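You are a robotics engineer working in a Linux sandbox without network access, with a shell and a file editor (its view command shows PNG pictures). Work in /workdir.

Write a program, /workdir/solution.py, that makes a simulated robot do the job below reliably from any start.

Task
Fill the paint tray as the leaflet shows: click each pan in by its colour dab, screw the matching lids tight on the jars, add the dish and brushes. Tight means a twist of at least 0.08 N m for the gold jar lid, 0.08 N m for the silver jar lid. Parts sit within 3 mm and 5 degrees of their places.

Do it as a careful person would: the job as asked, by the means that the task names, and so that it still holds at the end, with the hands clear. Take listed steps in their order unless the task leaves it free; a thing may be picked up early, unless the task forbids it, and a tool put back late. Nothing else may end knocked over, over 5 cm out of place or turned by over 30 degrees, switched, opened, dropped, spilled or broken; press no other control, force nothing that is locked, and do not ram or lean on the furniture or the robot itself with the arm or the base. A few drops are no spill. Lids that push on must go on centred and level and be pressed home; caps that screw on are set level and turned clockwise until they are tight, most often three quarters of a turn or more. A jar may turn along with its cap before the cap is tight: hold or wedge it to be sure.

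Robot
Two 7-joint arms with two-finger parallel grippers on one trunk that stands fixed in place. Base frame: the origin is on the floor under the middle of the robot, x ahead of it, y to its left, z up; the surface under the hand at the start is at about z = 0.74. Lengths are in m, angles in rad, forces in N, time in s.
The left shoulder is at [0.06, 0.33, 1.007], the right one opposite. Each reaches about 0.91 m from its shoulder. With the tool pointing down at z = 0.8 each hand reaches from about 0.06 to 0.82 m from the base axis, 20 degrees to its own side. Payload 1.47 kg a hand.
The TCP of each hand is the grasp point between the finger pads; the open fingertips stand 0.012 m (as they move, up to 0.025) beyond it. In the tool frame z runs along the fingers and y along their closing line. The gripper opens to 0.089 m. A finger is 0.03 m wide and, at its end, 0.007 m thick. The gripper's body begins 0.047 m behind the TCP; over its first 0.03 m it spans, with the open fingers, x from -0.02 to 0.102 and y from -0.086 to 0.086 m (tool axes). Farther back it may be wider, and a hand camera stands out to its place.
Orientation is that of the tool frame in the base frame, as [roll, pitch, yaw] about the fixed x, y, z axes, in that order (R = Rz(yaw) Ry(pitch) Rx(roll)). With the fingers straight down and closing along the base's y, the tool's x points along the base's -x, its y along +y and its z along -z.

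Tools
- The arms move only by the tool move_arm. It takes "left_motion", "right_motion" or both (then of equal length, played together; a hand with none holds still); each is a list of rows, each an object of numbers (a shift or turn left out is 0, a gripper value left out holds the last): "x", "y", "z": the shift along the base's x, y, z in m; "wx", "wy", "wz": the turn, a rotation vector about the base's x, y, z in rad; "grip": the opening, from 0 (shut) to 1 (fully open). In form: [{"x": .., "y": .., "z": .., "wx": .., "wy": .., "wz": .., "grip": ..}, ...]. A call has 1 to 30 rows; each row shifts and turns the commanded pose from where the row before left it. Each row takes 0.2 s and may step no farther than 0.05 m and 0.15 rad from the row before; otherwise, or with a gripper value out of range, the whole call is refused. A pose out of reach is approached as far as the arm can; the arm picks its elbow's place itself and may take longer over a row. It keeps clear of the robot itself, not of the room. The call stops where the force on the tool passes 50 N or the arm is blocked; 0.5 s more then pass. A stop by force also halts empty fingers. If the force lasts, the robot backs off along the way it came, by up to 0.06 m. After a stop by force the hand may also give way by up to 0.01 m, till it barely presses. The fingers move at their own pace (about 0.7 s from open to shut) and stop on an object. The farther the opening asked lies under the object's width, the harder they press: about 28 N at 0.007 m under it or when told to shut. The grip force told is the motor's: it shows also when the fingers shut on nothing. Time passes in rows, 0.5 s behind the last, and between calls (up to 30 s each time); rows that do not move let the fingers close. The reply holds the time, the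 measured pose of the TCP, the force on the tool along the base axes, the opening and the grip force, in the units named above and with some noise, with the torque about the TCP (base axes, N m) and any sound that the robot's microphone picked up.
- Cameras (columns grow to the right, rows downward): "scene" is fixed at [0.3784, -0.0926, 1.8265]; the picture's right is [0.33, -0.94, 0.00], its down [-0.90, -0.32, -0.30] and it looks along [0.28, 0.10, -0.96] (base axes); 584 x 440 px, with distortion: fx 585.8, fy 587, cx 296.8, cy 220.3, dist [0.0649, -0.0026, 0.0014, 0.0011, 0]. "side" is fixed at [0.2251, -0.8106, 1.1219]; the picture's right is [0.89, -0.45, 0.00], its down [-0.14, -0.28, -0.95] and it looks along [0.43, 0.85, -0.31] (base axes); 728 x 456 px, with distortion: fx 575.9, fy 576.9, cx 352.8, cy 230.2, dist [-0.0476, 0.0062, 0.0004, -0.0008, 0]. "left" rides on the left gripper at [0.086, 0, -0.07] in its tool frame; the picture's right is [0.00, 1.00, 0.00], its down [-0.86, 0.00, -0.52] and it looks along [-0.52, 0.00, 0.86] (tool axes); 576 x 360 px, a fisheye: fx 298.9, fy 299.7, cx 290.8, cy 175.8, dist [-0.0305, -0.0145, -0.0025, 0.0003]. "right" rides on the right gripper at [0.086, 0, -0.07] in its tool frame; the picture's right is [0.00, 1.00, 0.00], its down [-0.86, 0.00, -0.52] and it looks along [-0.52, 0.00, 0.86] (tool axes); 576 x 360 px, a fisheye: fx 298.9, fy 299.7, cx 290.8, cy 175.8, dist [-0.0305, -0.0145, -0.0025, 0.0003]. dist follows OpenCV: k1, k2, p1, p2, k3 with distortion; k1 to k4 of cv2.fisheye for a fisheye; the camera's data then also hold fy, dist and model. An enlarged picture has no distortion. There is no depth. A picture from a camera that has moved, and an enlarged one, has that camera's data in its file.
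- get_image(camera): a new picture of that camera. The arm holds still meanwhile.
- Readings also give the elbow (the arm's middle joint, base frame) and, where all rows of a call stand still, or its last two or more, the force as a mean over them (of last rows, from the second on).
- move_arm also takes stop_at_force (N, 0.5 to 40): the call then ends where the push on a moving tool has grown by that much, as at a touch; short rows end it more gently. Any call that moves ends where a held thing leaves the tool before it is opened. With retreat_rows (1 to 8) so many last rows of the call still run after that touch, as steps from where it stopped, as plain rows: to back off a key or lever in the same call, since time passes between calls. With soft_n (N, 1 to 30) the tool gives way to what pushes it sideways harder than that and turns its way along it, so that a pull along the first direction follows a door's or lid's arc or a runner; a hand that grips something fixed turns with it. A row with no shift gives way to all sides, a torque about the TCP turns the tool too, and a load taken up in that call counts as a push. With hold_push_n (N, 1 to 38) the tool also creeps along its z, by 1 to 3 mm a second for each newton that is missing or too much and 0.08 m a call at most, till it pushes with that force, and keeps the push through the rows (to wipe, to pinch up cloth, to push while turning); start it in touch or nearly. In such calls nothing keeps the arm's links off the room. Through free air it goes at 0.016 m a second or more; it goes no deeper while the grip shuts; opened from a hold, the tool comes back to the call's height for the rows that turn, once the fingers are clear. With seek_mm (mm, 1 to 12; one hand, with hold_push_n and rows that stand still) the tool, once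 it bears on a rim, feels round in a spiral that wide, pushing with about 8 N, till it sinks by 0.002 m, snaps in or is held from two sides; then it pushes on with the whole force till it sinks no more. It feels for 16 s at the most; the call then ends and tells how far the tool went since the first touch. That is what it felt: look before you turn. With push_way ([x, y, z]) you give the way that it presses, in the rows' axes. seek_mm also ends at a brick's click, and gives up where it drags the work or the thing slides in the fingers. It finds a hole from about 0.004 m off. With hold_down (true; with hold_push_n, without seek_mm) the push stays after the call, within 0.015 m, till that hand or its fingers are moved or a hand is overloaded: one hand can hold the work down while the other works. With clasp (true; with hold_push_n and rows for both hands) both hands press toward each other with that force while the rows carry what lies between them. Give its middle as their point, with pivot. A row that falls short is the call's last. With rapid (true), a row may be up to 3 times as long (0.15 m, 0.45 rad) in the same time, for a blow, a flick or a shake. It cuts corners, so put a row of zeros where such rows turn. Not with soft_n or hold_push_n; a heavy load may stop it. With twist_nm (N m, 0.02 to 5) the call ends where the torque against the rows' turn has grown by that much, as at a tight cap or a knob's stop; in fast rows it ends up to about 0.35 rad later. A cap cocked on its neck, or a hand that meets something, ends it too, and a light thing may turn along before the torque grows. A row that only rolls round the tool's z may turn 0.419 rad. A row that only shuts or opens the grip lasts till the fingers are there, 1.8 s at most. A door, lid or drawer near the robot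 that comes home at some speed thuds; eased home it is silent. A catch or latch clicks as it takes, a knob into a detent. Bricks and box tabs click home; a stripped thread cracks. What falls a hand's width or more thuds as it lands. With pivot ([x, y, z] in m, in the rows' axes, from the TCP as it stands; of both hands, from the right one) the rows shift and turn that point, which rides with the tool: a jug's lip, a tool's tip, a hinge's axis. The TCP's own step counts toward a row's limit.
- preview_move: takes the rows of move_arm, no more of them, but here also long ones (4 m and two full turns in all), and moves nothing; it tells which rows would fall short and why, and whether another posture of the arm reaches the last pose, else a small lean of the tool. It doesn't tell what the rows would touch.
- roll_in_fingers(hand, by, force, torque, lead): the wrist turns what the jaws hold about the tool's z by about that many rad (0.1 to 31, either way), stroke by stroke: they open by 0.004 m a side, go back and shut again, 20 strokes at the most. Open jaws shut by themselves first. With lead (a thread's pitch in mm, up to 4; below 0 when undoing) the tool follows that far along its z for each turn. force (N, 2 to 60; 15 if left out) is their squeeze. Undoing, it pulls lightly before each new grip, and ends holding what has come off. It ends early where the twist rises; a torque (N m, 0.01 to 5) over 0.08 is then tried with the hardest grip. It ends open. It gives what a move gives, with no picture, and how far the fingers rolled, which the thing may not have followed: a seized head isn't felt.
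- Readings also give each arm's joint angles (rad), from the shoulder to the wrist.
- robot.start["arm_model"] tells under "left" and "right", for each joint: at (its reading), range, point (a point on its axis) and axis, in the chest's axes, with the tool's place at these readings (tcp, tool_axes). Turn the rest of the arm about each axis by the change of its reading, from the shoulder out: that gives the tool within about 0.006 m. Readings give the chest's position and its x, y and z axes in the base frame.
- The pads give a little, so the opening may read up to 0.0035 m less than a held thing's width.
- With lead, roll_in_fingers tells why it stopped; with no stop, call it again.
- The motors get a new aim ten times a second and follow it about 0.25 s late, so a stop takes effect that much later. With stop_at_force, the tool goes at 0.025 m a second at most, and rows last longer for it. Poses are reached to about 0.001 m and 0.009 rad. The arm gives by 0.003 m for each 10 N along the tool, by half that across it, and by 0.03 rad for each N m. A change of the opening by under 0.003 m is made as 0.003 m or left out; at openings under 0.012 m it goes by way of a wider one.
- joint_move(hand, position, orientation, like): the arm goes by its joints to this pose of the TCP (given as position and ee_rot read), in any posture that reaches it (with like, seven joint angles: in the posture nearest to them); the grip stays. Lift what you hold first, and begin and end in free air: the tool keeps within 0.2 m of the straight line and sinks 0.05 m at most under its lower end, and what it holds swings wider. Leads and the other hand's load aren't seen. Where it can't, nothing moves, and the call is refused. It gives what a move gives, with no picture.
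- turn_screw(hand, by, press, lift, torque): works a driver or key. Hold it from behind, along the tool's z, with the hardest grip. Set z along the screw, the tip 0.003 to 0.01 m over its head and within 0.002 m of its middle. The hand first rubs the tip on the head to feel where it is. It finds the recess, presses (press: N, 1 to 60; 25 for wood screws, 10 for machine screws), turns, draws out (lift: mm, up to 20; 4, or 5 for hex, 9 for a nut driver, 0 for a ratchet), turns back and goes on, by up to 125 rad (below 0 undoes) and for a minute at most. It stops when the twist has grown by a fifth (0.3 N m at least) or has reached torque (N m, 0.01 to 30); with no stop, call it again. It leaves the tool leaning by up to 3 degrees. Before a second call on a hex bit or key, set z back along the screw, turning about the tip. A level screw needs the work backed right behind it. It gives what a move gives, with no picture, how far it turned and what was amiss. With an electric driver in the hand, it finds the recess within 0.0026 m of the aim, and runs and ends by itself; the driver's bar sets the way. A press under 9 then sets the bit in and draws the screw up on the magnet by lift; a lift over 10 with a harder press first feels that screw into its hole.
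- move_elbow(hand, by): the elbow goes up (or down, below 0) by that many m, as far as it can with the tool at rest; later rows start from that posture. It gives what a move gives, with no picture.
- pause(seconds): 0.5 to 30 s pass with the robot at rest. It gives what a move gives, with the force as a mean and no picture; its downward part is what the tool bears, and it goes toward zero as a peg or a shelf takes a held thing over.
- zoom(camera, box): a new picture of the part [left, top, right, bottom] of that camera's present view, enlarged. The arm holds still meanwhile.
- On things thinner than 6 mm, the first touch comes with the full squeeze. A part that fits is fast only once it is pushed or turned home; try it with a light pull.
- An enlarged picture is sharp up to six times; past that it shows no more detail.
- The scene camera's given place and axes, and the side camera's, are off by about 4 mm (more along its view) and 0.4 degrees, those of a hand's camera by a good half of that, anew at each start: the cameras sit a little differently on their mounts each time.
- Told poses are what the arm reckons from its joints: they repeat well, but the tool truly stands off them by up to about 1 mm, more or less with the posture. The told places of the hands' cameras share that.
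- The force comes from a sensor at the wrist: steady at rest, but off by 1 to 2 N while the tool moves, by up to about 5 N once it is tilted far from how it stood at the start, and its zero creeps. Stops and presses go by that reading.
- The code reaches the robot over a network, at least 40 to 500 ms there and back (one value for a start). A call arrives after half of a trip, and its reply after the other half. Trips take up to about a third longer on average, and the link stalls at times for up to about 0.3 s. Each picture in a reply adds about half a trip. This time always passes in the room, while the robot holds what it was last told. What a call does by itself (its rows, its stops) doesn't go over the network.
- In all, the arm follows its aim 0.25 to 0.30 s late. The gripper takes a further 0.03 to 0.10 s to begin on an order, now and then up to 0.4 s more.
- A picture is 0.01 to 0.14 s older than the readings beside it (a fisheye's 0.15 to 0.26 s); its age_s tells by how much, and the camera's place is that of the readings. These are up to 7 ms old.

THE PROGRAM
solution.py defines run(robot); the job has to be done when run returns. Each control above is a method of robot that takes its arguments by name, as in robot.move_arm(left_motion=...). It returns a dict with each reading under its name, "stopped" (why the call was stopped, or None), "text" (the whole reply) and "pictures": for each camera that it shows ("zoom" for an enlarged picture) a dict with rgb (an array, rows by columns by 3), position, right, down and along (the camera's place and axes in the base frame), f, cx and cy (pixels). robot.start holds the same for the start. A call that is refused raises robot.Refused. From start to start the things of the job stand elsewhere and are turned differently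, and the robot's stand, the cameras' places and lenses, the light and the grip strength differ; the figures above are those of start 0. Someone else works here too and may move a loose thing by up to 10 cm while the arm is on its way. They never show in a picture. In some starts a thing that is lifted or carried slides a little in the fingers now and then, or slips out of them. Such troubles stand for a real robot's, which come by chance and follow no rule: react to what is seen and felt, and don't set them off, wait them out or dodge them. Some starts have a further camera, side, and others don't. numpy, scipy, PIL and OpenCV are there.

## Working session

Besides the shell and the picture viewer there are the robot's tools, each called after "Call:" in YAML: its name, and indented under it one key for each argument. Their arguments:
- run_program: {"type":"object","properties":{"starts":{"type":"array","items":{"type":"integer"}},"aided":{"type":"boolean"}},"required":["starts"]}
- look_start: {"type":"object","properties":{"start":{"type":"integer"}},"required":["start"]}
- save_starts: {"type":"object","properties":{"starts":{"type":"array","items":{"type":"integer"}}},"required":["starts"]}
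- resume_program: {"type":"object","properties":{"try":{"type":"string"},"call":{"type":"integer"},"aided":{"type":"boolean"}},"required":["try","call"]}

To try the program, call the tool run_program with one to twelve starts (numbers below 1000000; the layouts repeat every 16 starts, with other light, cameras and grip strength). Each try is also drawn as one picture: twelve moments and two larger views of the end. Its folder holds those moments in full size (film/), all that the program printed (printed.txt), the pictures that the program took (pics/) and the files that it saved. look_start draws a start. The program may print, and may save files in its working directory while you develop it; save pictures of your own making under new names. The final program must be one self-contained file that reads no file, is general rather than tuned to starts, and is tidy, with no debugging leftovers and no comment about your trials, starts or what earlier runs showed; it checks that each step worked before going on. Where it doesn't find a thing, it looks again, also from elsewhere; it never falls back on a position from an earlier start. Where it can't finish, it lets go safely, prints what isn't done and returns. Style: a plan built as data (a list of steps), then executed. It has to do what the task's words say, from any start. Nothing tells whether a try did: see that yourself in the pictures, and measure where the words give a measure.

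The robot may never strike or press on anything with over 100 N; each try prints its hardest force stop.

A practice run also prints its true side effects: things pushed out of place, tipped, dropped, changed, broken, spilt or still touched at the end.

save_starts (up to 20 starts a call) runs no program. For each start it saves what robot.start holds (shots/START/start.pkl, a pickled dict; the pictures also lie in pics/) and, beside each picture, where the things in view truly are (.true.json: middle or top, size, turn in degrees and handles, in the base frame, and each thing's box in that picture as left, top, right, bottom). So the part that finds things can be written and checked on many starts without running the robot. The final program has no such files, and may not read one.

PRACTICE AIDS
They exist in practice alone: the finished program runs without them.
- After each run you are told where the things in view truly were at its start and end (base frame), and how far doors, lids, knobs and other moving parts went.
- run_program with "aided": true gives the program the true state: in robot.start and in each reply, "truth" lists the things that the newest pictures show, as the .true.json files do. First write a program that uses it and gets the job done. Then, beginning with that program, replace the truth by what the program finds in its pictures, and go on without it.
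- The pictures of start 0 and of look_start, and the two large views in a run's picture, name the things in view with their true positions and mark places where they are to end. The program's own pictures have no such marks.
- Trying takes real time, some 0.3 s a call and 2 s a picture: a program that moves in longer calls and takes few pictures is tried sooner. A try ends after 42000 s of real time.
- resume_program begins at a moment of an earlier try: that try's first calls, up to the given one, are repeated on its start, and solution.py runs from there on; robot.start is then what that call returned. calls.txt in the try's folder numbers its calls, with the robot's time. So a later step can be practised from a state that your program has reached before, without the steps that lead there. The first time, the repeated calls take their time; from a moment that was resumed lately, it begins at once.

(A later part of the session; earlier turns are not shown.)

```bash
cd /workdir && cat src/a_geom.py src/b_view.py src/c_models.py
```

```text
from collections import Counter, namedtuple
from functools import lru_cache, partial
from itertools import product

import cv2
import numpy as np
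from scipy import ndimage
from scipy.optimize import least_squares, linear_sum_assignment
from scipy.spatial import ConvexHull
from scipy.spatial.transform import Rotation as Rot

MM = 0.001
TABLE = 0.74
UP = np.array([0.0, 0.0, 1.0])
FREE = np.eye(6)  # ways to move a model: along its x, y and z, and about them
LEVEL = FREE[[0, 1, 5]]


# ---------------------------------------------------------------- geometry

def wrap(angle, period=2 * np.pi):
    return (angle + period / 2) % period - period / 2


def heading(angle):
    return np.array([np.cos(angle), np.sin(angle), 0.0])


def unit(vector):
    return vector / (np.linalg.norm(vector) + 1e-12)


def grid(*lines):
    """All combinations of some rows of numbers."""
    return np.stack(np.meshgrid(*lines, indexing="ij"), -1).reshape(-1, len(lines))


class Pose:
    """A rigid placement: rotation matrix R and origin p."""

    def __init__(self, p=(0, 0, 0), R=np.eye(3)):
        self.p, self.R = np.array(p, float), np.array(R, float)

    @staticmethod
    def flat(x, y, z, yaw=0.0):
        c, s = np.cos(yaw), np.sin(yaw)
        return Pose((x, y, z), [[c, -s, 0], [s, c, 0], [0, 0, 1]])

    @staticmethod
    def twist(v):
        return Pose(v[:3], Rot.from_rotvec(v[3:]).as_matrix())

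    def __mul__(self, other):
        return Pose(self(other.p), self.R @ other.R)

    def __call__(self, points):
        return np.asarray(points) @ self.R.T + self.p

    def inv(self):
        return Pose(-self.p @ self.R, self.R.T)

    def shifted(self, shift):
        return Pose(self.p + shift, self.R)

    def at_level(self, z):
        return Pose((*self.p[:2], z), self.R)

    @property
    def yaw(self):
        return np.arctan2(self.R[1, 0], self.R[0, 0])

    @property
    def lean(self):
        return np.arccos(np.clip(self.R[2, 2], -1, 1))


def prism(outline, *levels):
    """Corners (m) of an upright convex body, from its outline and heights in mm."""
    return np.array([[x, y, z] for z in levels for x, y in outline], float) * MM


def rect(x, y, sx, sy, radius=0.0):
    """Outline of a rectangle, with rounded corners if a radius is given."""
    arcs = np.radians([0, 22.5, 45, 67.5, 90]) if radius else [0.0]
    return [(x + i * (sx / 2 - radius) + radius * np.cos(a + k * np.pi / 2),
             y + j * (sy / 2 - radius) + radius * np.sin(a + k * np.pi / 2))
            for k, (i, j) in enumerate([(1, 1), (-1, 1), (-1, -1), (1, -1)]) for a in arcs]


def circle(diameter):
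    return [(diameter / 2 * np.cos(a), diameter / 2 * np.sin(a)) for a in np.arange(48) * np.pi / 24]


def frame(x, y, sx, sy, wall, *levels):
    """Four walls round an opening of sx by sy."""
    return [prism(rect(x + k * (sx + wall) / 2, y, wall, sy + 2 * wall), *levels) for k in (-1, 1)] + \
           [prism(rect(x, y + k * (sy + wall) / 2, sx + 2 * wall, wall), *levels) for k in (-1, 1)]


def hull(points):
    """Indices of the convex hull of points in a plane, counter-clockwise."""
    return cv2.convexHull((points[:, :2] / MM).astype(np.float32), returnPoints=False)[:, 0]


def outside(polygon, points):
    """How far each point lies outside a convex counter-clockwise polygon (below 0: inside)."""
    edge = np.roll(polygon, -1, 0) - polygon
    normal = np.c_[edge[:, 1], -edge[:, 0]] / (np.hypot(*edge.T)[:, None] + 1e-12)
    return (points[:, :2] @ normal.T - (polygon * normal).sum(1)).max(1)


def footprint(points):
    return points[hull(points), :2]


class Solid:
    """A convex body that a hand has to keep clear of."""

    def __init__(self, corners):
        self.corners = corners
        self.planes = np.unique(ConvexHull(corners).equations.round(6), axis=0)

    def distances(self, points):
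        return (points @ self.planes[:, :3].T + self.planes[:, 3]).max(1)

    def clearance(self, points):
        """How far the nearest of some points is from the body (below 0: inside it)."""
        return self.distances(points).min()


class Blocks:
    """A body made of boxes that lie along its axes."""

    def __init__(self, bodies):
        self.low, self.high = np.array([b.min(0) for b in bodies]), np.array([b.max(0) for b in bodies])

    def clearance(self, points, within=0.1):
        near = np.maximum(self.low - points.max(0), points.min(0) - self.high).max(1) < within
        gaps = np.maximum(self.low[near] - points[:, None], points[:, None] - self.high[near])
        return gaps.max(2).min(initial=within)


# ---------------------------------------------------------------- pictures

EDGE_STRENGTH = 0.6


class View:
    """A picture with its camera; `blind` lists convex bodies that hide part of it."""

    def __init__(self, picture, mount=Pose(), blind=()):
        self.data = picture
        self.rgb = np.asarray(picture["rgb"], np.float32)
        self.smooth = cv2.GaussianBlur(self.rgb, (0, 0), 0.9)
        axes = np.array([picture["right"], picture["down"], picture["along"]], float).T
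        self.told = Pose(picture["position"], Rot.from_matrix(axes).as_matrix())
        self.camera = self.told * mount
        self.blind = list(blind)
        self.tool = None  # the pose of the hand that took the picture, if one did

    def project(self, points, camera=None):
        data = self.data
        q = (camera or self.camera).inv()(points)
        a = q[..., :2] / np.maximum(q[..., 2:], 1e-3)
        r = np.linalg.norm(a, axis=-1, keepdims=True) + 1e-12
        if data.get("model") == "fisheye":
            k, t = data["dist"], np.arctan(r)
            a = a / r * t * (1 + k[0] * t ** 2 + k[1] * t ** 4 + k[2] * t ** 6 + k[3] * t ** 8)
        elif data.get("dist") is not None:
            k, r2 = data["dist"], np.minimum(r, 1.2) ** 2
            shear = 2 * (a @ [k[3], k[2]])[..., None]
            a = a * (1 + k[0] * r2 + k[1] * r2 ** 2 + k[4] * r2 ** 3 + shear) + r2 * [k[3], k[2]]
        return a * [data["f"], data.get("fy", data["f"])] + [data["cx"], data["cy"]]

    def contains(self, uv, margin=2):
        h, w = self.rgb.shape[:2]
        return (uv >= margin).all(-1) & (uv[..., 0] < w - 1 - margin) & (uv[..., 1] < h - 1 - margin)

    def read(self, uv, sharp=False):
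        grid = uv.reshape(len(uv), -1, 2).astype(np.float32)
        values = cv2.remap(self.rgb if sharp else self.smooth, grid[..., 0], grid[..., 1],
                           cv2.INTER_LINEAR, borderMode=cv2.BORDER_REPLICATE)
        return values.reshape(*uv.shape[:-1], 3)

    def cast(self, points, level=TABLE):
        """Where the lines of sight through points meet a level plane."""
        eye = self.camera.p
        return eye[:2] + (points[:, :2] - eye[:2]) * (eye[2] - level) / np.maximum(eye[2] - points[:, 2:], 2 * MM)

    def lift(self, spot, level):
        """The point at a level on the line of sight through a spot."""
        return np.r_[self.cast(spot[None], level)[0], level]

    def crop(self, point, radius):
        """The part of the picture within so many pixels of a point."""
        u, v = np.clip(self.project(point).astype(int) - radius, 0, np.array(self.rgb.shape[1::-1]) - 2 * radius)
        data = dict(self.data, rgb=self.rgb[v:v + 2 * radius, u:u + 2 * radius],
                    cx=self.data["cx"] - u, cy=self.data["cy"] - v)
        return View(data, self.told.inv() * self.camera, self.blind)

    def hidden(self, points, bodies, margin):
        spots, covered = self.cast(points), np.zeros(len(points), bool)
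        for body in bodies:
            covered |= outside(footprint(self.cast(body)), spots) < margin
        return covered

    def colour(self, points):
        """Median colour of the points that are in view."""
        uv = self.project(points)
        uv = uv[self.contains(uv) & ~self.hidden(points, self.blind, 0.0)]
        return np.median(self.read(uv), 0) if len(uv) else np.full(3, np.nan)


class Part:
    """A convex piece of a model. Parts of one group merge into one outline; seen from above,
    parts of a higher group lie in front of those of a lower one, and behind them from below."""

    def __init__(self, corners, group=0, dark=False, weight=1.0):
        self.corners, self.group, self.dark, self.weight = corners, group, dark, weight
        self.flat = np.ptp(corners[:, 2]) < MM


class Outline:
    """Points on the visible outlines of a model, and the edges that a picture shows near them."""

    def __init__(self, view, parts, pose, hide=(), step=1.5 * MM):
        self.view = view
        side = np.sign(pose.inv()(view.camera.p)[2] - parts[0].corners[:, 2].mean())
        parts = [part for part in parts if not (part.flat and part.group * side < 0)]
        spots = [view.cast(pose(part.corners)) for part in parts]
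        rings = [hull(s) for s in spots]
        points, tangents, owner = [], [], []
        for k, (part, ring) in enumerate(zip(parts, rings)):
            a, b = part.corners[ring], part.corners[np.roll(ring, -1)]
            ends = np.r_[0, np.cumsum(np.linalg.norm(b - a, axis=1))]
            at = np.arange(step / 2, ends[-1], step)
            i = np.searchsorted(ends, at) - 1
            t = (at - ends[i]) / (ends[i + 1] - ends[i])
            points.append(a[i] + (b - a)[i] * t[:, None])
            tangents.append((b - a)[i] / (ends[i + 1] - ends[i])[:, None])
            owner.append(np.full(len(i), k))
        points, tangents, owner = np.vstack(points), np.vstack(tangents), np.concatenate(owner)
        world = pose(points)
        spot = view.cast(world)
        along = view.cast(pose(points + tangents * 0.1 * MM)) - spot
        beside = spot + np.c_[along[:, 1], -along[:, 0]] / (np.hypot(*along.T)[:, None] + 1e-12) * 0.5 * MM
        group = np.array([part.group * side for part in parts])[owner]
        keep = view.contains(view.project(world), 6) & ~view.hidden(world, [*view.blind, *hide], 1.2 * MM)
        keep &= np.array([part.weight > 0 for part in parts])[owner]
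        for k, part in enumerate(parts):
            test = keep & (owner != k) & (group <= part.group * side)
            keep[test] = outside(spots[k][rings[k]], beside[test]) > 0.2 * MM
        self.points, self.tangents = points[keep], tangents[keep]
        self.dark = np.array([part.dark for part in parts])[owner[keep]]
        self.weight = np.array([part.weight for part in parts])[owner[keep]]

    def place(self, pose):
        """Pixels of the points, the outward normals there, and the pixels to a metre along these."""
        world = pose(self.points)
        uv = self.view.project(world)
        along = self.view.project(pose(self.points + self.tangents * 0.1 * MM)) - uv
        along /= np.hypot(*along.T)[:, None] + 1e-12
        scale = self.view.data["f"] / np.linalg.norm(world - self.view.camera.p, axis=1)
        return uv, np.c_[-along[:, 1], along[:, 0]], scale

    def slopes(self, uv, normal, reach):
        """Edge strength at each pixel from -reach to reach along the normals."""
        line = uv[:, None] + normal[:, None] * np.arange(-reach - 1, reach + 2)[:, None]
        side = np.c_[normal[:, 1], -normal[:, 0]][:, None]
        profile = sum(self.view.read(line + side * k) for k in (-1.5, 0, 1.5)) / 3
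        slope = (profile[:, 2:] - profile[:, :-2]) / (profile[:, 1:-1].mean(2, keepdims=True) + 25) ** 0.5
        return np.where(self.dark[:, None], np.maximum(slope.mean(2), 0), np.sqrt((slope ** 2).mean(2)))

    def match(self, pose, reach):
        """Finds the best edge within reach (m) of each point."""
        uv, self.normal, self.scale = self.place(pose)
        n = max(2, int(round(reach * np.median(self.scale)))) + 1
        slope = self.slopes(uv, self.normal, n)
        peak = (slope[:, 1:-1] >= slope[:, :-2]) & (slope[:, 1:-1] > slope[:, 2:])
        near = np.exp(-0.7 * (np.arange(1 - n, n) / n) ** 2)
        i = (np.sqrt(slope[:, 1:-1]) * peak * near).argmax(1) + 1
        row = np.arange(len(uv))
        before, top, after = slope[row, i - 1], slope[row, i], slope[row, i + 1]
        offset = i - n + np.clip((after - before) / (2 * np.maximum(2 * top - before - after, 1e-6)), -0.5, 0.5)
        self.edge = uv + self.normal * offset[:, None]
        self.strength = np.clip(top / EDGE_STRENGTH - 0.4, 0, 1) * peak[row, i - 1]

    def errors(self, pose, camera=None):
        """Distance (m) of each point from its edge."""
        uv = self.view.project(pose(self.points), camera)
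        return ((uv - self.edge) * self.normal).sum(1) / self.scale

    def confirmed(self, pose, within=0.35 * MM):
        """Which points lie on an edge."""
        return (np.abs(self.errors(pose)) < np.maximum(within, 0.9 / self.scale)) & (self.strength > 0.2)


def settle(residuals, start, spread, stiffness=None, rounds=4):
    """Robust least squares; residuals(x) gives errors and weights, stiffness holds x near zero."""
    x = np.array(start, float)
    hold = np.diag(np.zeros(len(x)) + 1e-9 if stiffness is None else np.square(stiffness))
    for _ in range(rounds):
        error, weight = residuals(x)
        slope = np.array([(residuals(x + d)[0] - error) / 1e-6 for d in np.eye(len(x)) * 1e-6]).T
        weight = weight / (1 + (error / spread) ** 2) ** 2
        x -= np.linalg.solve(slope.T @ (slope * weight[:, None]) + hold, slope.T @ (error * weight) + hold @ x)
    return x


def fit(views, parts, pose, free=LEVEL, reaches=(3, 1.5, 0.8, 0.5), hide=(), step=1.5 * MM):
    """Lays a model on one or more views by moving it in its free ways.
    Returns the pose and the share of the outline that the views bear out."""
    x = np.zeros(len(free))

    def residuals(x):
        trial = pose * Pose.twist(x @ free)
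        return (np.concatenate([outline.errors(trial) for outline in outlines]),
                np.concatenate([outline.strength * outline.weight for outline in outlines]))

    for reach in reaches:
        found = pose * Pose.twist(x @ free)
        outlines = [Outline(view, parts, found, hide, step) for view in (views if isinstance(views, list) else [views])]
        outlines = [outline for outline in outlines if len(outline.points) >= 12]
        if not outlines:
            return pose, 0.0
        for outline in outlines:
            outline.match(found, reach * MM)
        x = settle(residuals, x, max(reach * MM * 0.7, 1.0 / np.median(outlines[0].scale)), np.full(len(free), 1e-3))
    found = pose * Pose.twist(x @ free)
    return found, float(np.average(np.concatenate([outline.confirmed(found) for outline in outlines]),
                                   weights=np.concatenate([outline.weight for outline in outlines])))


def search(view, parts, pose, span, pitch, turns=(0.0,), hide=(), count=300):
    """The pose, on a level grid round the given one, whose outline lies best on the picture's edges."""
    scale = view.data["f"] / np.linalg.norm(pose.p - view.camera.p)
    blur = max(0.6, 0.55 * pitch * scale)
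    soft = cv2.GaussianBlur(view.rgb, (0, 0), blur)
    gain = (blur + 0.8) / (soft.mean(2, keepdims=True) + 25) ** 0.5
    gx, gy = (cv2.Sobel(soft, cv2.CV_32F, dx, 1 - dx, ksize=1) * gain for dx in (1, 0))
    tensor = np.dstack([(gx * gx).mean(2), 2 * (gx * gy).mean(2), (gy * gy).mean(2)])
    signed = np.dstack([gx.mean(2), gy.mean(2)])
    line = np.arange(-round(span / pitch), round(span / pitch) + 1) * pitch
    shifts = np.array([(x, y, 0) for x in line for y in line])
    best = (-1.0, pose)
    for turn in turns:
        trial = pose * Pose.flat(0, 0, 0, turn)
        outline = Outline(view, parts, trial, hide)
        if len(outline.points) < 12:
            continue
        some = slice(None, None, max(1, len(outline.points) // count))
        nx, ny = outline.place(trial)[1][some].T
        uv = view.project(trial(outline.points[some]) + shifts[:, None]).astype(np.float32)
        t, s = (cv2.remap(m, uv[..., 0], uv[..., 1], cv2.INTER_LINEAR) for m in (tensor, signed))
        any_way = np.sqrt(np.maximum(t[..., 0] * nx * nx + t[..., 1] * nx * ny + t[..., 2] * ny * ny, 0))
        slope = np.where(outline.dark[some], s[..., 0] * nx + s[..., 1] * ny, any_way)
        score = np.average(np.tanh(slope / (4 * EDGE_STRENGTH)), 1, outline.weight[some])
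        best = max(best, (score.max(), trial.shifted(shifts[score.argmax()])), key=lambda b: b[0])
    return best[1], best[0]


# ---------------------------------------------------------------- the things

def rod(*stations):
    """Corners of a round body that lies along x, 5 mm up, from (x, diameter) pairs in mm."""
    return np.array([[x, d / 2 * np.cos(a), 5 + d / 2 * np.sin(a)]
                     for x, d in stations for a in np.arange(16) * np.pi / 8]) * MM


# The tray's frame lies on its floor, in its middle, with x to the right and y up as in the leaflet.
FLOOR, WALL = 16 * MM, 6 * MM  # the height of that floor, and the thickness of the wall round it
WELLS = [(-121.9 + 26 * k, y) for y in (48.0, -5.95) for k in range(6)]
DABS = [(x, 76.8 if y > 0 else -31.5) for x, y in WELLS]
SOCKETS = {"gold": (55.05, 48.0), "silver": (118.0, 48.0)}
DISH_FRAME = (98.0, -39.95)
CRADLES = [(-49.9, -50.0), (-49.9, -79.9)]
TRAY_BODY = prism(rect(0, 0, 310, 200), -16, 8)
BRUSH_REST, PAN_RIM = 11 * MM, 10.2 * MM


def tray_parts():
    solid = frame(0, 0, 296, 186.2, 7, 0, 5.6) + frame(*DISH_FRAME, 61.55, 45.5, 2.85, 0, 3.8)
    for x, y in WELLS:
        solid += [prism(rect(x + k * 13, y, 6.05, 36.4), 0, 2.25) for k in ((-1, 1) if x == WELLS[0][0] else (1,))]
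    for x, y in (np.mean(WELLS[:6], 0), np.mean(WELLS[6:], 0)):
        solid += [prism(rect(x, y + k * 16.85, 162, 2.75), 0, 2.25) for k in (-1, 1)]
    for x, y in SOCKETS.values():
        solid += frame(x, y, 39.25, 39.25, 3.85, 0, 9.8)
    solid += [prism(rect(x, -65, 4.65, 53.4), 0, 13.4) for x in (-129.4, 29.6)]
    for x, y in [(x + k * 26, y) for x, y in CRADLES for k in (-1, 1)]:
        solid += [prism(rect(x, y, 7.8, 23.5), 0, 6.3)]
        solid += [prism(rect(x, y + k * 8.83, 7.8, 5.85), 0, 13.5) for k in (-1, 1)]
    return [Part(corners, 1, dark=True) for corners in solid] + \
           [Part(corners, 1, weight=0) for corners in frame(0, 0, 304, 194, 6, 0, 5.6)] + \
           [Part(prism(rect(x, y, 21.05, 11.7, 3.5), 0), 0, dark=True) for x, y in DABS]


TRAY = tray_parts()
TRAY_BLOCKS = Blocks([part.corners for part in TRAY if not part.flat] + [prism(rect(0, 0, 310, 200), -16, 0)])


class Kind:
    """A kind of loose part, with its origin in the middle of its underside. Sizes are in mm."""

    def __init__(self, parts, size, turns, tips, face, core):
        self.parts = parts
        self.size = np.array(size) * MM
        self.middle = self.size[2] / 2 * UP
        self.turns = turns  # how many turns about its upright axis leave it looking the same
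        self.round = turns > 4
        self.free = LEVEL[:2] if self.round else LEVEL
        self.tips = tips * MM  # height of the fingertips above its underside when it is held
        self.face = prism(grid((-5, -2, 2, 5), (-8, -4, 0, 4, 8)), face)  # where its colour shows
        self.core = grid(*(np.linspace(*ends, 9) for ends in core)) * MM  # what the fingers can pinch
        self.corners = np.vstack([part.corners for part in parts])
        self.solid = Solid(self.corners)
        cloud = grid(*(np.linspace(a, b, 15) for a, b in zip(self.corners.min(0), self.corners.max(0))))
        self.skin = np.vstack([self.corners, cloud[np.abs(self.solid.distances(cloud)) < 0.7 * MM]])


PAN = Kind([Part(prism(rect(0, 0, 19, 29.8, 0.8), 0, 10.2)),
            Part(prism(rect(0, 0, 16.7, 27.6), 10.5), 1), Part(prism(rect(0, 0, 19, 29.8, 0.8), 0), -1)],
           size=(19, 30, 11), turns=2, tips=4.2, face=10.5, core=((-9, 9), (-14, 14), (0.5, 9.5)))
JAR = Kind([Part(np.vstack([prism(rect(0, 0, 37.6, 37.6, 3.2), 1.6, 23.3), prism(rect(0, 0, 34.4, 34.4, 2), 0, 24.9)])),
            Part(np.vstack([prism(circle(30.55), 32.3), prism(circle(29.6), 24.9)]), 1),
            Part(prism(circle(24.05), 34.2), 2), Part(prism(rect(0, 0, 36, 36, 2.6), 0.5), -1, weight=0.5)],
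           size=(38, 38, 34), turns=4, tips=12.5, face=34.2, core=((-15, 15), (-15, 15), (2, 23)))
LID = Kind([Part(prism(circle(35.8), 0, 12.55)), Part(prism(circle(35.7), 12.55), 1),
            Part(prism(circle(35.8), 0), -1), Part(prism(circle(31), 0), -2)],
           size=(36, 36, 12.6), turns=12, tips=3.0, face=12.55, core=((-4, 4), (-4, 4), (0.5, 12)))
DISH = Kind([Part(np.vstack([prism(rect(0, 0, 59.9, 43.8, 5.7), 2, 15), prism(rect(0, 0, 56.9, 40.8, 5.7), 0),
                             prism(rect(0, 0, 58.4, 42.3, 5.7), 16)])),
             Part(prism(rect(0, 0, 54.4, 38.3, 3.6), 15.5), 1, weight=0.5),
             Part(prism(rect(0, 0, 58.4, 42.3, 5.7), 0.6), -1, weight=0.5)],
            size=(60, 44, 16), turns=2, tips=6.5, face=3, core=((-24, 24), (-16, 16), (2, 15)))
BRUSH = Kind([Part(rod((-75, 5.8), (-72, 9.1), (30.3, 10.2))), Part(rod((30.3, 10), (54.8, 7.9))),
              Part(rod((54.8, 7.6), (59.8, 8.1), (74.8, 1.5))),
              Part(rod((30.3, 10))[3:6], 1, weight=4), Part(rod((54.8, 7.9))[3:6], 1, weight=4)],
             size=(150, 10, 10), turns=1, tips=2.5, face=10, core=((-48, 40), (-1, 1), (3.5, 5.5)))
```

```bash
cd /workdir && cat src/e_survey.py src/e_track.py; cat ed.py ctx.sh cfg.py src/devdrop.py
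```

```text
# ---------------------------------------------------------------- the survey

AREA = (0.26, 1.0, -0.78, 0.68)  # the part of the table that is surveyed: x from, to, y from, to
Sighting = namedtuple("Sighting", "kind pose score")


def level_grid(level, pitch=MM):
    """Points of the surveyed area, laid out as seen from above with x up."""
    y, x = np.meshgrid(np.arange(AREA[3], AREA[2], -pitch), np.arange(AREA[1], AREA[0], -pitch))
    return np.dstack([x, y, np.full_like(x, level)])


def top_view(link, camera, tiles, mount=Pose()):
    """Joins enlarged pictures into one view of the table, straight down at a millimetre a pixel."""
    whole, points = View(link.picture(camera), mount), level_grid(TABLE)
    uv = whole.project(points)
    seen = whole.contains(uv)
    rgb = whole.read(uv, sharp=True) * seen[..., None]
    low, high = uv[seen].min(0), uv[seen].max(0)
    counts = np.maximum(1, np.round((high - low) / np.sqrt(np.prod(high - low) / tiles))).astype(int)
    for cell in np.ndindex(*counts):
        first, last = low + (high - low) / counts * cell, low + (high - low) / counts * (np.array(cell) + 1)
        inside = seen & (uv >= first).all(2) & (uv <= last).all(2)
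        if inside.mean() > 0.01:
            tile = View(link.picture(camera, [int(v) for v in (*(first - 2), *(last + 3))]), mount)
            sharp = tile.read(tile.project(points), sharp=True)[inside]
            rgb[inside] = sharp * np.median((rgb[inside] + 1) / (sharp + 1), 0)
    eye = whole.camera.p
    return View(dict(rgb=rgb, position=eye, right=(0, -1, 0), down=(-1, 0, 0), along=(0, 0, -1),
                     f=(eye[2] - TABLE) / MM, cx=(AREA[3] - eye[1]) / MM, cy=(AREA[1] - eye[0]) / MM))


def tint(rgb, base=12):
    """Colour without its brightness, and the brightness, both logarithmic."""
    level = np.log(np.asarray(rgb) + base)
    return level - level.mean(-1, keepdims=True), level.mean(-1, keepdims=True)


def colour_gap(a, b):
    (hue_a, light_a), (hue_b, light_b) = tint(a, 45), tint(b, 45)
    return np.sqrt(((hue_a - hue_b) ** 2).sum(-1) + 0.3 * ((light_a - light_b) ** 2).sum(-1))


def foreground(view):
    """Where an overview does not show bare table."""
    seen = ndimage.minimum_filter(view.rgb.max(2), 9) > 0
    hue, light = tint(view.smooth)
    looks = np.dstack([hue, 0.15 * light])
    wood = np.median(looks[seen], 0)
    bare = (seen & (np.linalg.norm(hue - wood[:3], axis=2) < 0.16)).astype(np.float32)
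    total, weight = (cv2.blur(cv2.blur(m, (61, 61)), (61, 61)) for m in (looks * bare[..., None], bare))
    local = (total + 1e-3 * wood) / (weight[..., None] + 1e-3)
    mask = (seen & (np.linalg.norm(looks - local, axis=2) > 0.11)).astype(np.uint8)
    return cv2.morphologyEx(mask, cv2.MORPH_CLOSE, np.ones((4, 4), np.uint8))


def fringe(view):
    """Where an overview ends."""
    return ndimage.minimum_filter(view.rgb.max(2), 31, mode="constant") == 0


def silhouette(view, bodies, margin=0):
    """Mask of the pixels that convex bodies cover, grown by a margin in pixels."""
    mask = np.zeros(view.rgb.shape[:2], np.uint8)
    for body in bodies:
        ring = cv2.convexHull(view.project(body).round().astype(np.int32))
        cv2.fillConvexPoly(mask, ring, 1)
        if margin:
            cv2.polylines(mask, [ring], True, 1, 2 * margin)
    return mask


def find_tray(view, contents):
    """The pose of the tray with some bodies in it, by its pattern of light floor and dark walls, and how well it fits."""
    pitch = 3 * MM
    pattern = np.ones((200, 310), np.float32)
    for part in TRAY:
        cv2.fillConvexPoly(pattern, cv2.convexHull((part.corners[:, :2] / MM * [1, -1] + [155, 100]).astype(np.int32)), 0)
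    pattern = cv2.resize(pattern, (103, 67), interpolation=cv2.INTER_AREA)
    points = level_grid(TABLE + FLOOR, pitch)
    blue = cv2.GaussianBlur(view.read(view.project(points))[..., 2], (0, 0), 0.7)
    size, best = int(np.hypot(*blue.shape)), (-1.0, None)
    for degrees in range(0, 360, 3):
        turn = cv2.getRotationMatrix2D((blue.shape[1] / 2, blue.shape[0] / 2), -degrees, 1)
        turn[:, 2] += (size - np.array(blue.shape[::-1])) / 2
        scores = cv2.matchTemplate(cv2.warpAffine(blue, turn, (size, size)), pattern - pattern.mean(), cv2.TM_CCORR)
        _, score, _, (u, v) = cv2.minMaxLoc(scores)
        if score > best[0]:
            u, v = cv2.invertAffineTransform(turn) @ [u + 51, v + 33, 1]
            best = (score, Pose.flat(*(points[0, 0] - pitch * np.array([v, u, 0])), np.radians(degrees - 90)))
    return fit(view, TRAY, best[1], LEVEL, (4, 2, 1), [best[1](body) for body in contents])


def find_brushes(view, allowed):
    """Poses of the brushes in a part of an overview, found by their long blue handles."""
    hue = tint(view.smooth)[0]
    labels, _ = ndimage.label((hue[..., 2] - hue[..., 0] > 0.25) & allowed)
    points, found = level_grid(TABLE), []
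    for k, window in enumerate(ndimage.find_objects(labels)):
        spots = points[window][labels[window] == k + 1]
        if len(spots) < 300 or np.hypot(*labels[window].shape) < 70:
            continue
        middle = view.lift(spots.mean(0), TABLE + BRUSH_REST + 5 * MM) - 5 * MM * UP
        spread, axes = np.linalg.eigh(np.cov(spots[:, :2].T))
        if spread[0] < (6 * MM) ** 2:
            yaw = np.arctan2(axes[1, 1], axes[0, 1])
            ways = [Pose.flat(*(middle + 22 * MM * heading(a)), a) for a in (yaw, yaw + np.pi)]
            ways = [search(view.crop(way.p, 110), BRUSH.parts, way, 5 * MM, MM) for way in ways]
            pose, support = fit(view, BRUSH.parts, max(ways, key=lambda way: way[1])[0], reaches=(2, 1))
            if support > 0.4:
                found.append(pose)
    return found


def find_rest(brushes):
    """The plate and the two bars of the brush rest, if two brushes lie on it side by side."""
    if len(brushes) != 2 or np.abs((brushes[0].inv() * brushes[1]).p * [8, 1, 0]).max() > 0.06:
        return {}
    shapes = {"rest": prism(rect(0, 0, 130, 32), -11, -4),
              "first bar": prism(rect(-26, 0, 9, 26), -11, 8), "second bar": prism(rect(26, 0, 9, 26), -11, 8)}
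    return {name: np.vstack([pose(shape) for pose in brushes]) for name, shape in shapes.items()}


def explain(view, mask, spot, kinds, level=TABLE):
    """The part that best accounts for the foreground round a spot."""
    near, best = view.crop(spot, 75), Sighting(None, None, 0.0)
    corner = np.round([view.data["cy"] - near.data["cy"], view.data["cx"] - near.data["cx"]]).astype(int)
    patch = mask[corner[0]:, corner[1]:][:near.rgb.shape[0], :near.rgb.shape[1]]
    for kind in kinds:
        guess = Pose(view.lift(spot, level + kind.size[2] / 2) - kind.size[2] / 2 * UP)
        turns = [0.0] if kind.round else np.arange(0, 2 * np.pi / kind.turns - 0.01, np.radians(12))
        pose = search(near, kind.parts, guess, 9 * MM, 1.5 * MM, turns, count=60)[0]
        pose = fit(near, kind.parts, pose, kind.free, (2, 1), step=MM)[0]
        edges = search(near, kind.parts, pose, 0, MM)[1]
        bodies = [pose(part.corners) for part in kind.parts]
        inner = silhouette(near, bodies) > 0
        ring = silhouette(near, bodies, 6) > silhouette(near, bodies, 2)
        if inner.any() and ring.any():
            score = min(1.0, edges / 0.6) * patch[inner].mean() * (1 - patch[ring].mean())
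            best = max(best, Sighting(kind, pose, score), key=lambda sighting: sighting.score)
    return best


def find_leaflet(outline):
    """The leaflet's body, from its outline in an overview: it leans back from its lower edge."""
    ring = cv2.approxPolyDP((outline / MM).astype(np.float32), 5, True)[:, 0] * MM
    k = (np.roll(ring, -1, 0) - ring)[:, 1].argmin()
    left, right = ring[k], ring[(k + 1) % len(ring)]
    foot = Pose.flat(*(left + right) / 2, TABLE, np.arctan2(*(right - left)[::-1]) + np.pi / 2)
    half = np.linalg.norm(right - left) / 2 + 0.01
    return foot([(x, y, z) for x, z in ((0, 0), (0.15, 0.28), (0.3, 0)) for y in (-half, half)])


def find_parts(view, tray):
    """Sightings of the loose parts on the table, the bodies of the fixtures, and a mask of all that lies loose."""
    points, off_tray = level_grid(TABLE), 1 - silhouette(view, [tray(TRAY_BODY)], 3)
    brushes = find_brushes(view, off_tray > 0)
    fixtures = find_rest(brushes)
    loose = foreground(view) * off_tray
    handles = silhouette(view, [pose(BRUSH.corners) for pose in brushes], 3)
    mask = loose * (1 - handles) * (1 - silhouette(view, fixtures.values(), 3))
    labels, _ = ndimage.label(mask)
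    for k in np.flatnonzero(np.bincount(labels.ravel()) > 9000)[1:]:
        outline = footprint(points[labels == k])
        if outline[:, 0].min() > tray.p[0] - 0.05 and 0.3 < np.ptp(outline[:, 1]) < 0.7:
            fixtures["leaflet"] = find_leaflet(outline)
            mask *= 1 - silhouette(view, [np.c_[outline, np.full(len(outline), TABLE)]], 3)
        mask[labels == k] = 0
    mask = ndimage.binary_fill_holes(mask).astype(np.uint8)
    found = [Sighting(BRUSH, pose, 1.0) for pose in brushes]
    todo = mask * ~fringe(view)
    for _ in range(40):
        depth = cv2.distanceTransform(todo, cv2.DIST_L2, 5)
        row, column = np.unravel_index(cv2.GaussianBlur(depth, (0, 0), 3).argmax(), depth.shape)
        width = depth[row, column] * 2 * MM
        if width < 9 * MM:
            break
        kinds = [kind for kind in (PAN, LID, JAR, DISH) if 0.4 < width / kind.size[:2].min() < 2]
        sighting = explain(view, mask, points[row, column], kinds)
        cv2.circle(todo, (int(column), int(row)), int(0.75 * width / MM), 0, -1)
        if sighting.score > 0.4:
            found.append(sighting)
            todo *= 1 - silhouette(view, [sighting.pose(sighting.kind.corners)], 3)
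    return found, fixtures, mask | loose * handles


# ---------------------------------------------------------------- parts that have gone astray

Overview = namedtuple("Overview", "view tray loose placed")
SEARCH_HEIGHTS = (0.004, 0.064)  # between which the middle of such a part may lie
NEUTRAL = 0.4  # the evidence of an edge that speaks neither for nor against a pose


def tray_changes(now, then, added):
    """How much each pixel of the tray differs between two overviews. `added` lists the pose,
    kind and colour of the parts that were placed between them."""
    view = now.view
    inside = silhouette(view, [now.tray(TRAY_BODY)], 2)
    window = ndimage.find_objects(inside)[0]
    spots = level_grid(TABLE)[window]
    spots = view.camera.p + (spots - view.camera.p) * (1 - (FLOOR + 4 * MM) / (view.camera.p[2] - TABLE))
    before = then.view.read(then.view.project((then.tray * now.tray.inv())(spots)))
    before *= np.median((view.smooth[window] + 1) / (before + 1), (0, 1))
    for pose, kind, colour in added:
        inside[silhouette(view, [pose(kind.corners)], 3) > 0] = 0
    for pose, kind, colour in added:
        if kind is PAN:
            paint = silhouette(view, [pose(prism(rect(0, 0, 13, 24), 10.5))])
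            inside |= paint
            before[ndimage.maximum_filter(paint, 5)[window] > 0] = colour
    gaps = [colour_gap(view.smooth[window], np.roll(before, shift, (0, 1))) for shift in grid(*[range(-1, 2)] * 2)]
    changes = np.zeros(inside.shape, np.float32)
    changes[window] = np.clip(np.min(gaps, 0) / 0.12 - 0.6, 0, 1)
    return changes * inside


def blobs(evidence, kind, hint, count=3):
    """Spots of an overview about which evidence of a part gathers, the likeliest first."""
    points = level_grid(TABLE)
    density = cv2.GaussianBlur(evidence, (0, 0), min(8.0, kind.size[:2].mean() / MM / 4))
    nearness = 0.5 + 0.5 * np.exp(-np.linalg.norm((points - hint)[..., :2], axis=2) / 0.08)
    for _ in range(count):
        peak = np.unravel_index((np.minimum(density, 0.6) * nearness + 0.01 * density).argmax(), density.shape)
        near = np.linalg.norm(points - points[peak], axis=2) < np.linalg.norm(kind.size)
        if density[peak] > 0.06:
            labels = ndimage.label((density > 0.3 * density[peak]) & near)[0]
            yield points[labels == labels[peak]].mean(0)
            density[ndimage.maximum_filter(labels == labels[peak], 11)] = 0


class EdgeMap:
    """The edges of a view by direction and place, finely and in coarse cells. Those of known things are neutral."""

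    def __init__(self, view, known, cell, spot):
        scale = view.data["f"] / np.linalg.norm(spot - view.camera.p)
        self.view, self.cell = view, max(1, round(cell * scale))
        gain = (view.smooth.mean(2, keepdims=True) + 25) ** -0.5
        gx, gy = (cv2.Sobel(view.smooth, cv2.CV_32F, dx, 1 - dx, ksize=1) * gain for dx in (1, 0))
        slopes = np.array([np.sqrt(((gx * np.cos(a) + gy * np.sin(a)) ** 2).mean(2)) for a in np.arange(8) * np.pi / 8])
        fine = np.clip((slopes - np.roll(slopes, 4, 0)) / EDGE_STRENGTH - 0.4, 0, 1)
        ridge = slopes >= 0.8 * ndimage.maximum_filter(slopes, (1, 5, 5))
        spoken_for = np.zeros(fine.shape, bool)
        for parts, pose in known:
            spoken_for[self.cells(Outline(view, parts, pose, step=0.5 * MM), pose)] = True
        width = 2 * round(0.8 * MM * scale) + 1
        fine = np.where(ndimage.maximum_filter(spoken_for, (3, width, width), mode="wrap"), NEUTRAL, 1) * fine * ridge
        self.fine = ndimage.maximum_filter(fine, (1, 3, 3)) - NEUTRAL
        coarse = ndimage.uniform_filter(ndimage.maximum_filter(fine, (1, self.cell + 2, self.cell + 2)), (1, self.cell, self.cell))
        coarse = np.where(silhouette(view, view.blind, 4), 0, coarse - NEUTRAL)
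        self.coarse = coarse[:, self.cell // 2::self.cell, self.cell // 2::self.cell].astype(np.float32)

    @staticmethod
    def cells(outline, pose):
        """Direction, row and column of each point of an outline."""
        uv, normal, _ = outline.place(pose)
        return (np.round(np.arctan2(normal[:, 1], normal[:, 0]) / np.pi * 8).astype(int) % 8, *uv.round().astype(int).T[::-1])

    def evidence(self, parts, pose):
        outline = Outline(self.view, parts, pose, step=0.7 * MM)
        return (self.fine[self.cells(outline, pose)] * outline.weight).sum() * 0.7 * MM

    def rough_evidence(self, parts, pose, moves, step):
        """The evidence for a pose after each of some moves, which are given in pixels."""
        outline = Outline(self.view, parts, pose, step=step)
        if len(outline.points) == 0:
            return 0.0
        moves = (moves / self.cell).round().astype(int)
        reach = np.abs(moves).max() + 1
        padded = np.pad(self.coarse, ((0, 0), (reach, reach), (reach, reach)))
        windows = np.lib.stride_tricks.sliding_window_view(padded, (2 * reach, 2 * reach), (1, 2))
        way, row, column = self.cells(outline, pose)
        total = np.tensordot(outline.weight, windows[way, row // self.cell, column // self.cell], 1)
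        return total[moves[:, 1] + reach, moves[:, 0] + reach] * step


def attitudes(kind):
    """Rotations that cover all the ways in which a part may lie."""
    if kind is BRUSH:
        angles = grid(np.arange(0, 360, 5), (-18, -12, -6, 0, 6, 12, 18), [0])
    else:
        ups = [(tilt, spin) for tilt in range(0, 181, 18)
               for spin in np.arange(0, 360 / kind.turns, 90 / max(1, round(5 * np.sin(np.radians(tilt)))))]
        angles = [(yaw, tilt, spin) for tilt, spin in ups if spin == 0 or (tilt % 180 and not kind.round)
                  for yaw in range(0, 360 if tilt % 180 else 360 // kind.turns, 15)]
    return Rot.from_euler("ZYZ", angles, degrees=True).as_matrix()


def plain(kind, pose):
    """The same pose, with a round part spun so that its y axis is level."""
    axis, middle = pose.R[:, 0 if kind is BRUSH else 2], pose(kind.middle)
    y = unit(np.cross(UP, axis) + [0, 1e-9, 0])
    R = np.c_[axis, y, np.cross(axis, y)] if kind is BRUSH else np.c_[np.cross(y, axis), y, axis] if kind.round else pose.R
    return Pose(middle - R @ kind.middle, R)


def turned_over(kind, pose):
    return pose * Pose(kind.parts[0].corners[:, 2].max() * UP, FLIP)


def paint_shown(views, pose):
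    """How plainly the face of a pan that a pose has on top shows paint: by its shade against the white
    walls, or by the ledge that the cake makes along the edges toward the camera."""
    signs, weights = [0.1], [0.5]
    for view in views:
        sight = unit(pose.inv()(view.camera.p) - PAN.size[2] * UP)
        for k in range(4):
            out, along = heading(k * np.pi / 2), heading((k + 1) * np.pi / 2)
            depth, length = PAN.size[k % 2] / 2, PAN.size[1 - k % 2] / 2
            if sight[2] > 0.12 and sight @ out > 0.15:
                across = np.linspace(-min(2.2 * MM, 7 * MM * sight @ out), min(2.2 * MM, 1.4 * depth * sight[2]), 23)
                points = grid(np.linspace(-0.7, 0.7, 15) * length, across) @ [along, unit(np.cross(sight, along))]
                uv = view.project(pose(points + depth * out + PAN_RIM * UP)).reshape(15, 23, 2)
                profile = np.log(np.median(view.read(uv, sharp=True), 0) + 20)
                ledge = (np.abs(np.diff(profile, axis=0)).sum(0) - np.abs(profile[-1] - profile[0])).mean()
                signs.append(min(ledge, 0.4) + 0.6 * max(0.0, (profile[0] - profile[-1]).max() - 0.58))
                weights.append((sight @ out * sight[2] * length / MM) ** 2)
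    return np.average(signs, weights=weights)


def hollow_shown(normal, rim, inside, views, pose):
    """How plainly one face of a part shows a rim round a hollow, by pairs of points on the rim and inside it."""
    signs, weights = [0.17], [0.02]
    for view in views:
        facing = unit(pose.inv()(view.camera.p) - rim.mean(0)) @ normal
        if facing > 0.15:
            outer, inner = (view.read(view.project(pose(ring)), sharp=True) for ring in (rim, inside))
            signs.append(np.median(np.abs(np.log((outer + 20) / (inner + 20)))))
            weights.append(facing ** 2)
    return np.average(signs, weights=weights)


SIDES = np.vstack([grid(np.linspace(-0.7, 0.7, 12), (-1, 1)), grid((-1, 1), np.linspace(-0.6, 0.6, 8))])
RIGHT_WAY_UP = {PAN: paint_shown,  # signs by which to tell a part from its like turned over
                LID: partial(hollow_shown, -UP, prism(circle(33.4), 0), prism(circle(27), 0)),
                DISH: partial(hollow_shown, UP, prism(SIDES * (28.2, 20.2), 16), prism(SIDES * (24.5, 16.5), 16))}


def find_in_space(views, kind, low, high, known, room):
    """The pose of a part that lies anyhow near the line between two points, and the evidence for it.
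    room(points) tells how far points are from everything else."""
    radius = np.linalg.norm(kind.size) / 2
    cell, span, centre = np.clip(radius / 10, 1.8 * MM, 2.8 * MM), 12 * MM + radius / 4, (low + high) / 2
    maps = [EdgeMap(view, known, cell, centre) for view in views]
    candidates = []
    for share in (1 / 6, 1 / 2, 5 / 6):
        anchor, line = low + (high - low) * share, np.arange(-span, span, cell)
        shifts = grid(line, line, np.arange(-1 / 6, 1 / 6, cell / (high - low)[2])) @ [[1, 0, 0], [0, 1, 0], high - low]
        moves = [view.project(anchor + shifts) - view.project(anchor) for view in views]
        for R in attitudes(kind):
            pose = Pose(anchor - R @ kind.middle, R)
            above = shifts[:, 2] > TABLE - cell - pose(kind.corners)[:, 2].min()
            if above.any():
                scores = above * sum(m.rough_evidence(kind.parts, pose, d, 1.3 * cell) + 1 for m, d in zip(maps, moves))
                candidates.append((scores.max(), pose.shifted(shifts[scores.argmax()])))

    def refined(pose, reaches):
        pose = plain(kind, fit(views, kind.parts, pose, FREE, reaches, step=cell / 1.5)[0])
        amiss = max(0.0, abs(room(pose(kind.skin))) / MM - 1.5)
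        return sum(m.evidence(kind.parts, pose) for m in maps) / len(maps) / radius - min(0.15 * amiss, 0.8), pose

    def best(found, count):
        return [pose for _, pose in sorted(found, key=lambda item: -item[0])[:count]]

    poses = best([refined(pose, (cell / MM * 1.3, 1.2)) for pose in best(candidates, 50)], 6)
    flips = [Pose(kind.middle) * Pose.twist(np.pi * turn) * Pose(-kind.middle) for turn in (0 * FREE[0], FREE[3], FREE[5])]
    score, pose = max((refined(pose * flip, (2, 1, 0.6)) for pose in poses for flip in flips), key=lambda item: item[0])
    shown = RIGHT_WAY_UP.get(kind)
    if shown and shown(views, pose) < shown(views, turned_over(kind, pose)):
        pose = refined(turned_over(kind, pose), (1.5, 1, 0.6))[1]
    return pose, score


def sub(f,a,b,n=1):
    f='/workdir/src/'+f; s=open(f).read(); assert s.count(a)>=1,(f,a); open(f,'w').write(s.replace(a,b,n))
#!/bin/bash
# ctx.sh run pattern before after
grep -vE "pic scene" runs/$1/log.txt | grep -m${5:-1} -B$3 -A$4 -E "$2" | grep -v " pic " | sed -E 's/j7 [-0-9.]+ el [0-9.]+//; s/ +/ /g; s/move //; s/\((left|right) hand\)//; s/ moved / /' | cut -c1-${W:-175}

SEED = 2
MODES = ['tray', 'tray', 'wall', 'place']
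DROP = lambda step: step.kind is not PAN


# deliberate drops, to practise the recovery
_rng = np.random.default_rng(SEED + int(1e4 * abs(np.sum(0))))
_dropped = set(); _carry = Job.carry
def _drop_carry(self, goal):
    import sys
    step, arm, grip = self.load[:3]
    if sys._getframe(1).f_code.co_name != 'perform' or step.name in _dropped or not DROP(step):
        return _carry(self, goal)
    _dropped.add(step.name)
    rng = np.random.default_rng([SEED, len(_dropped), int(abs(arm.aim.p[0]) * 1e3)])
    mode = rng.choice(MODES)
    start = arm.aim
    if mode == 'place':
        _carry(self, goal.shifted(np.r_[rng.normal(0, 1.5 * MM, 2), 0])); arm.send([{'grip': min(1, (grip.width + 0.02) / JAWS)}])
    else:
        level = self.bench.clear_level() + TIP + step.kind.tips
        ts = np.linspace(0.05, 0.97, 60); pts = start.p + (goal.p - start.p) * ts[:, None]
        d = outside(footprint(self.bench.tray(TRAY_BODY)), pts)
        t = rng.choice(ts[d < 0.004]) if mode == 'tray' else ts[np.abs(d + 0.0035 + rng.normal(0, 0.005)).argmin()] if mode == 'wall' else rng.choice(ts)
        arm.move(arm.aim.at_level(level))
        rows = arm.rows_to(goal.at_level(level), 0.14)
        k = int(np.clip(round(t * len(rows) - 1.0), 0, len(rows) - 1))
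        rows[k]['grip'] = min(1, (grip.width + 0.012) / JAWS)
        arm.send(rows[:k + 3]); arm.resume()
    log('DROP', mode); arm.rise(0.03); arm.jaws(0)
    raise Trouble('dropped on purpose (%s)' % mode)
Job.carry = _drop_carry
PATIENCE, TRIES = 24, 4
```

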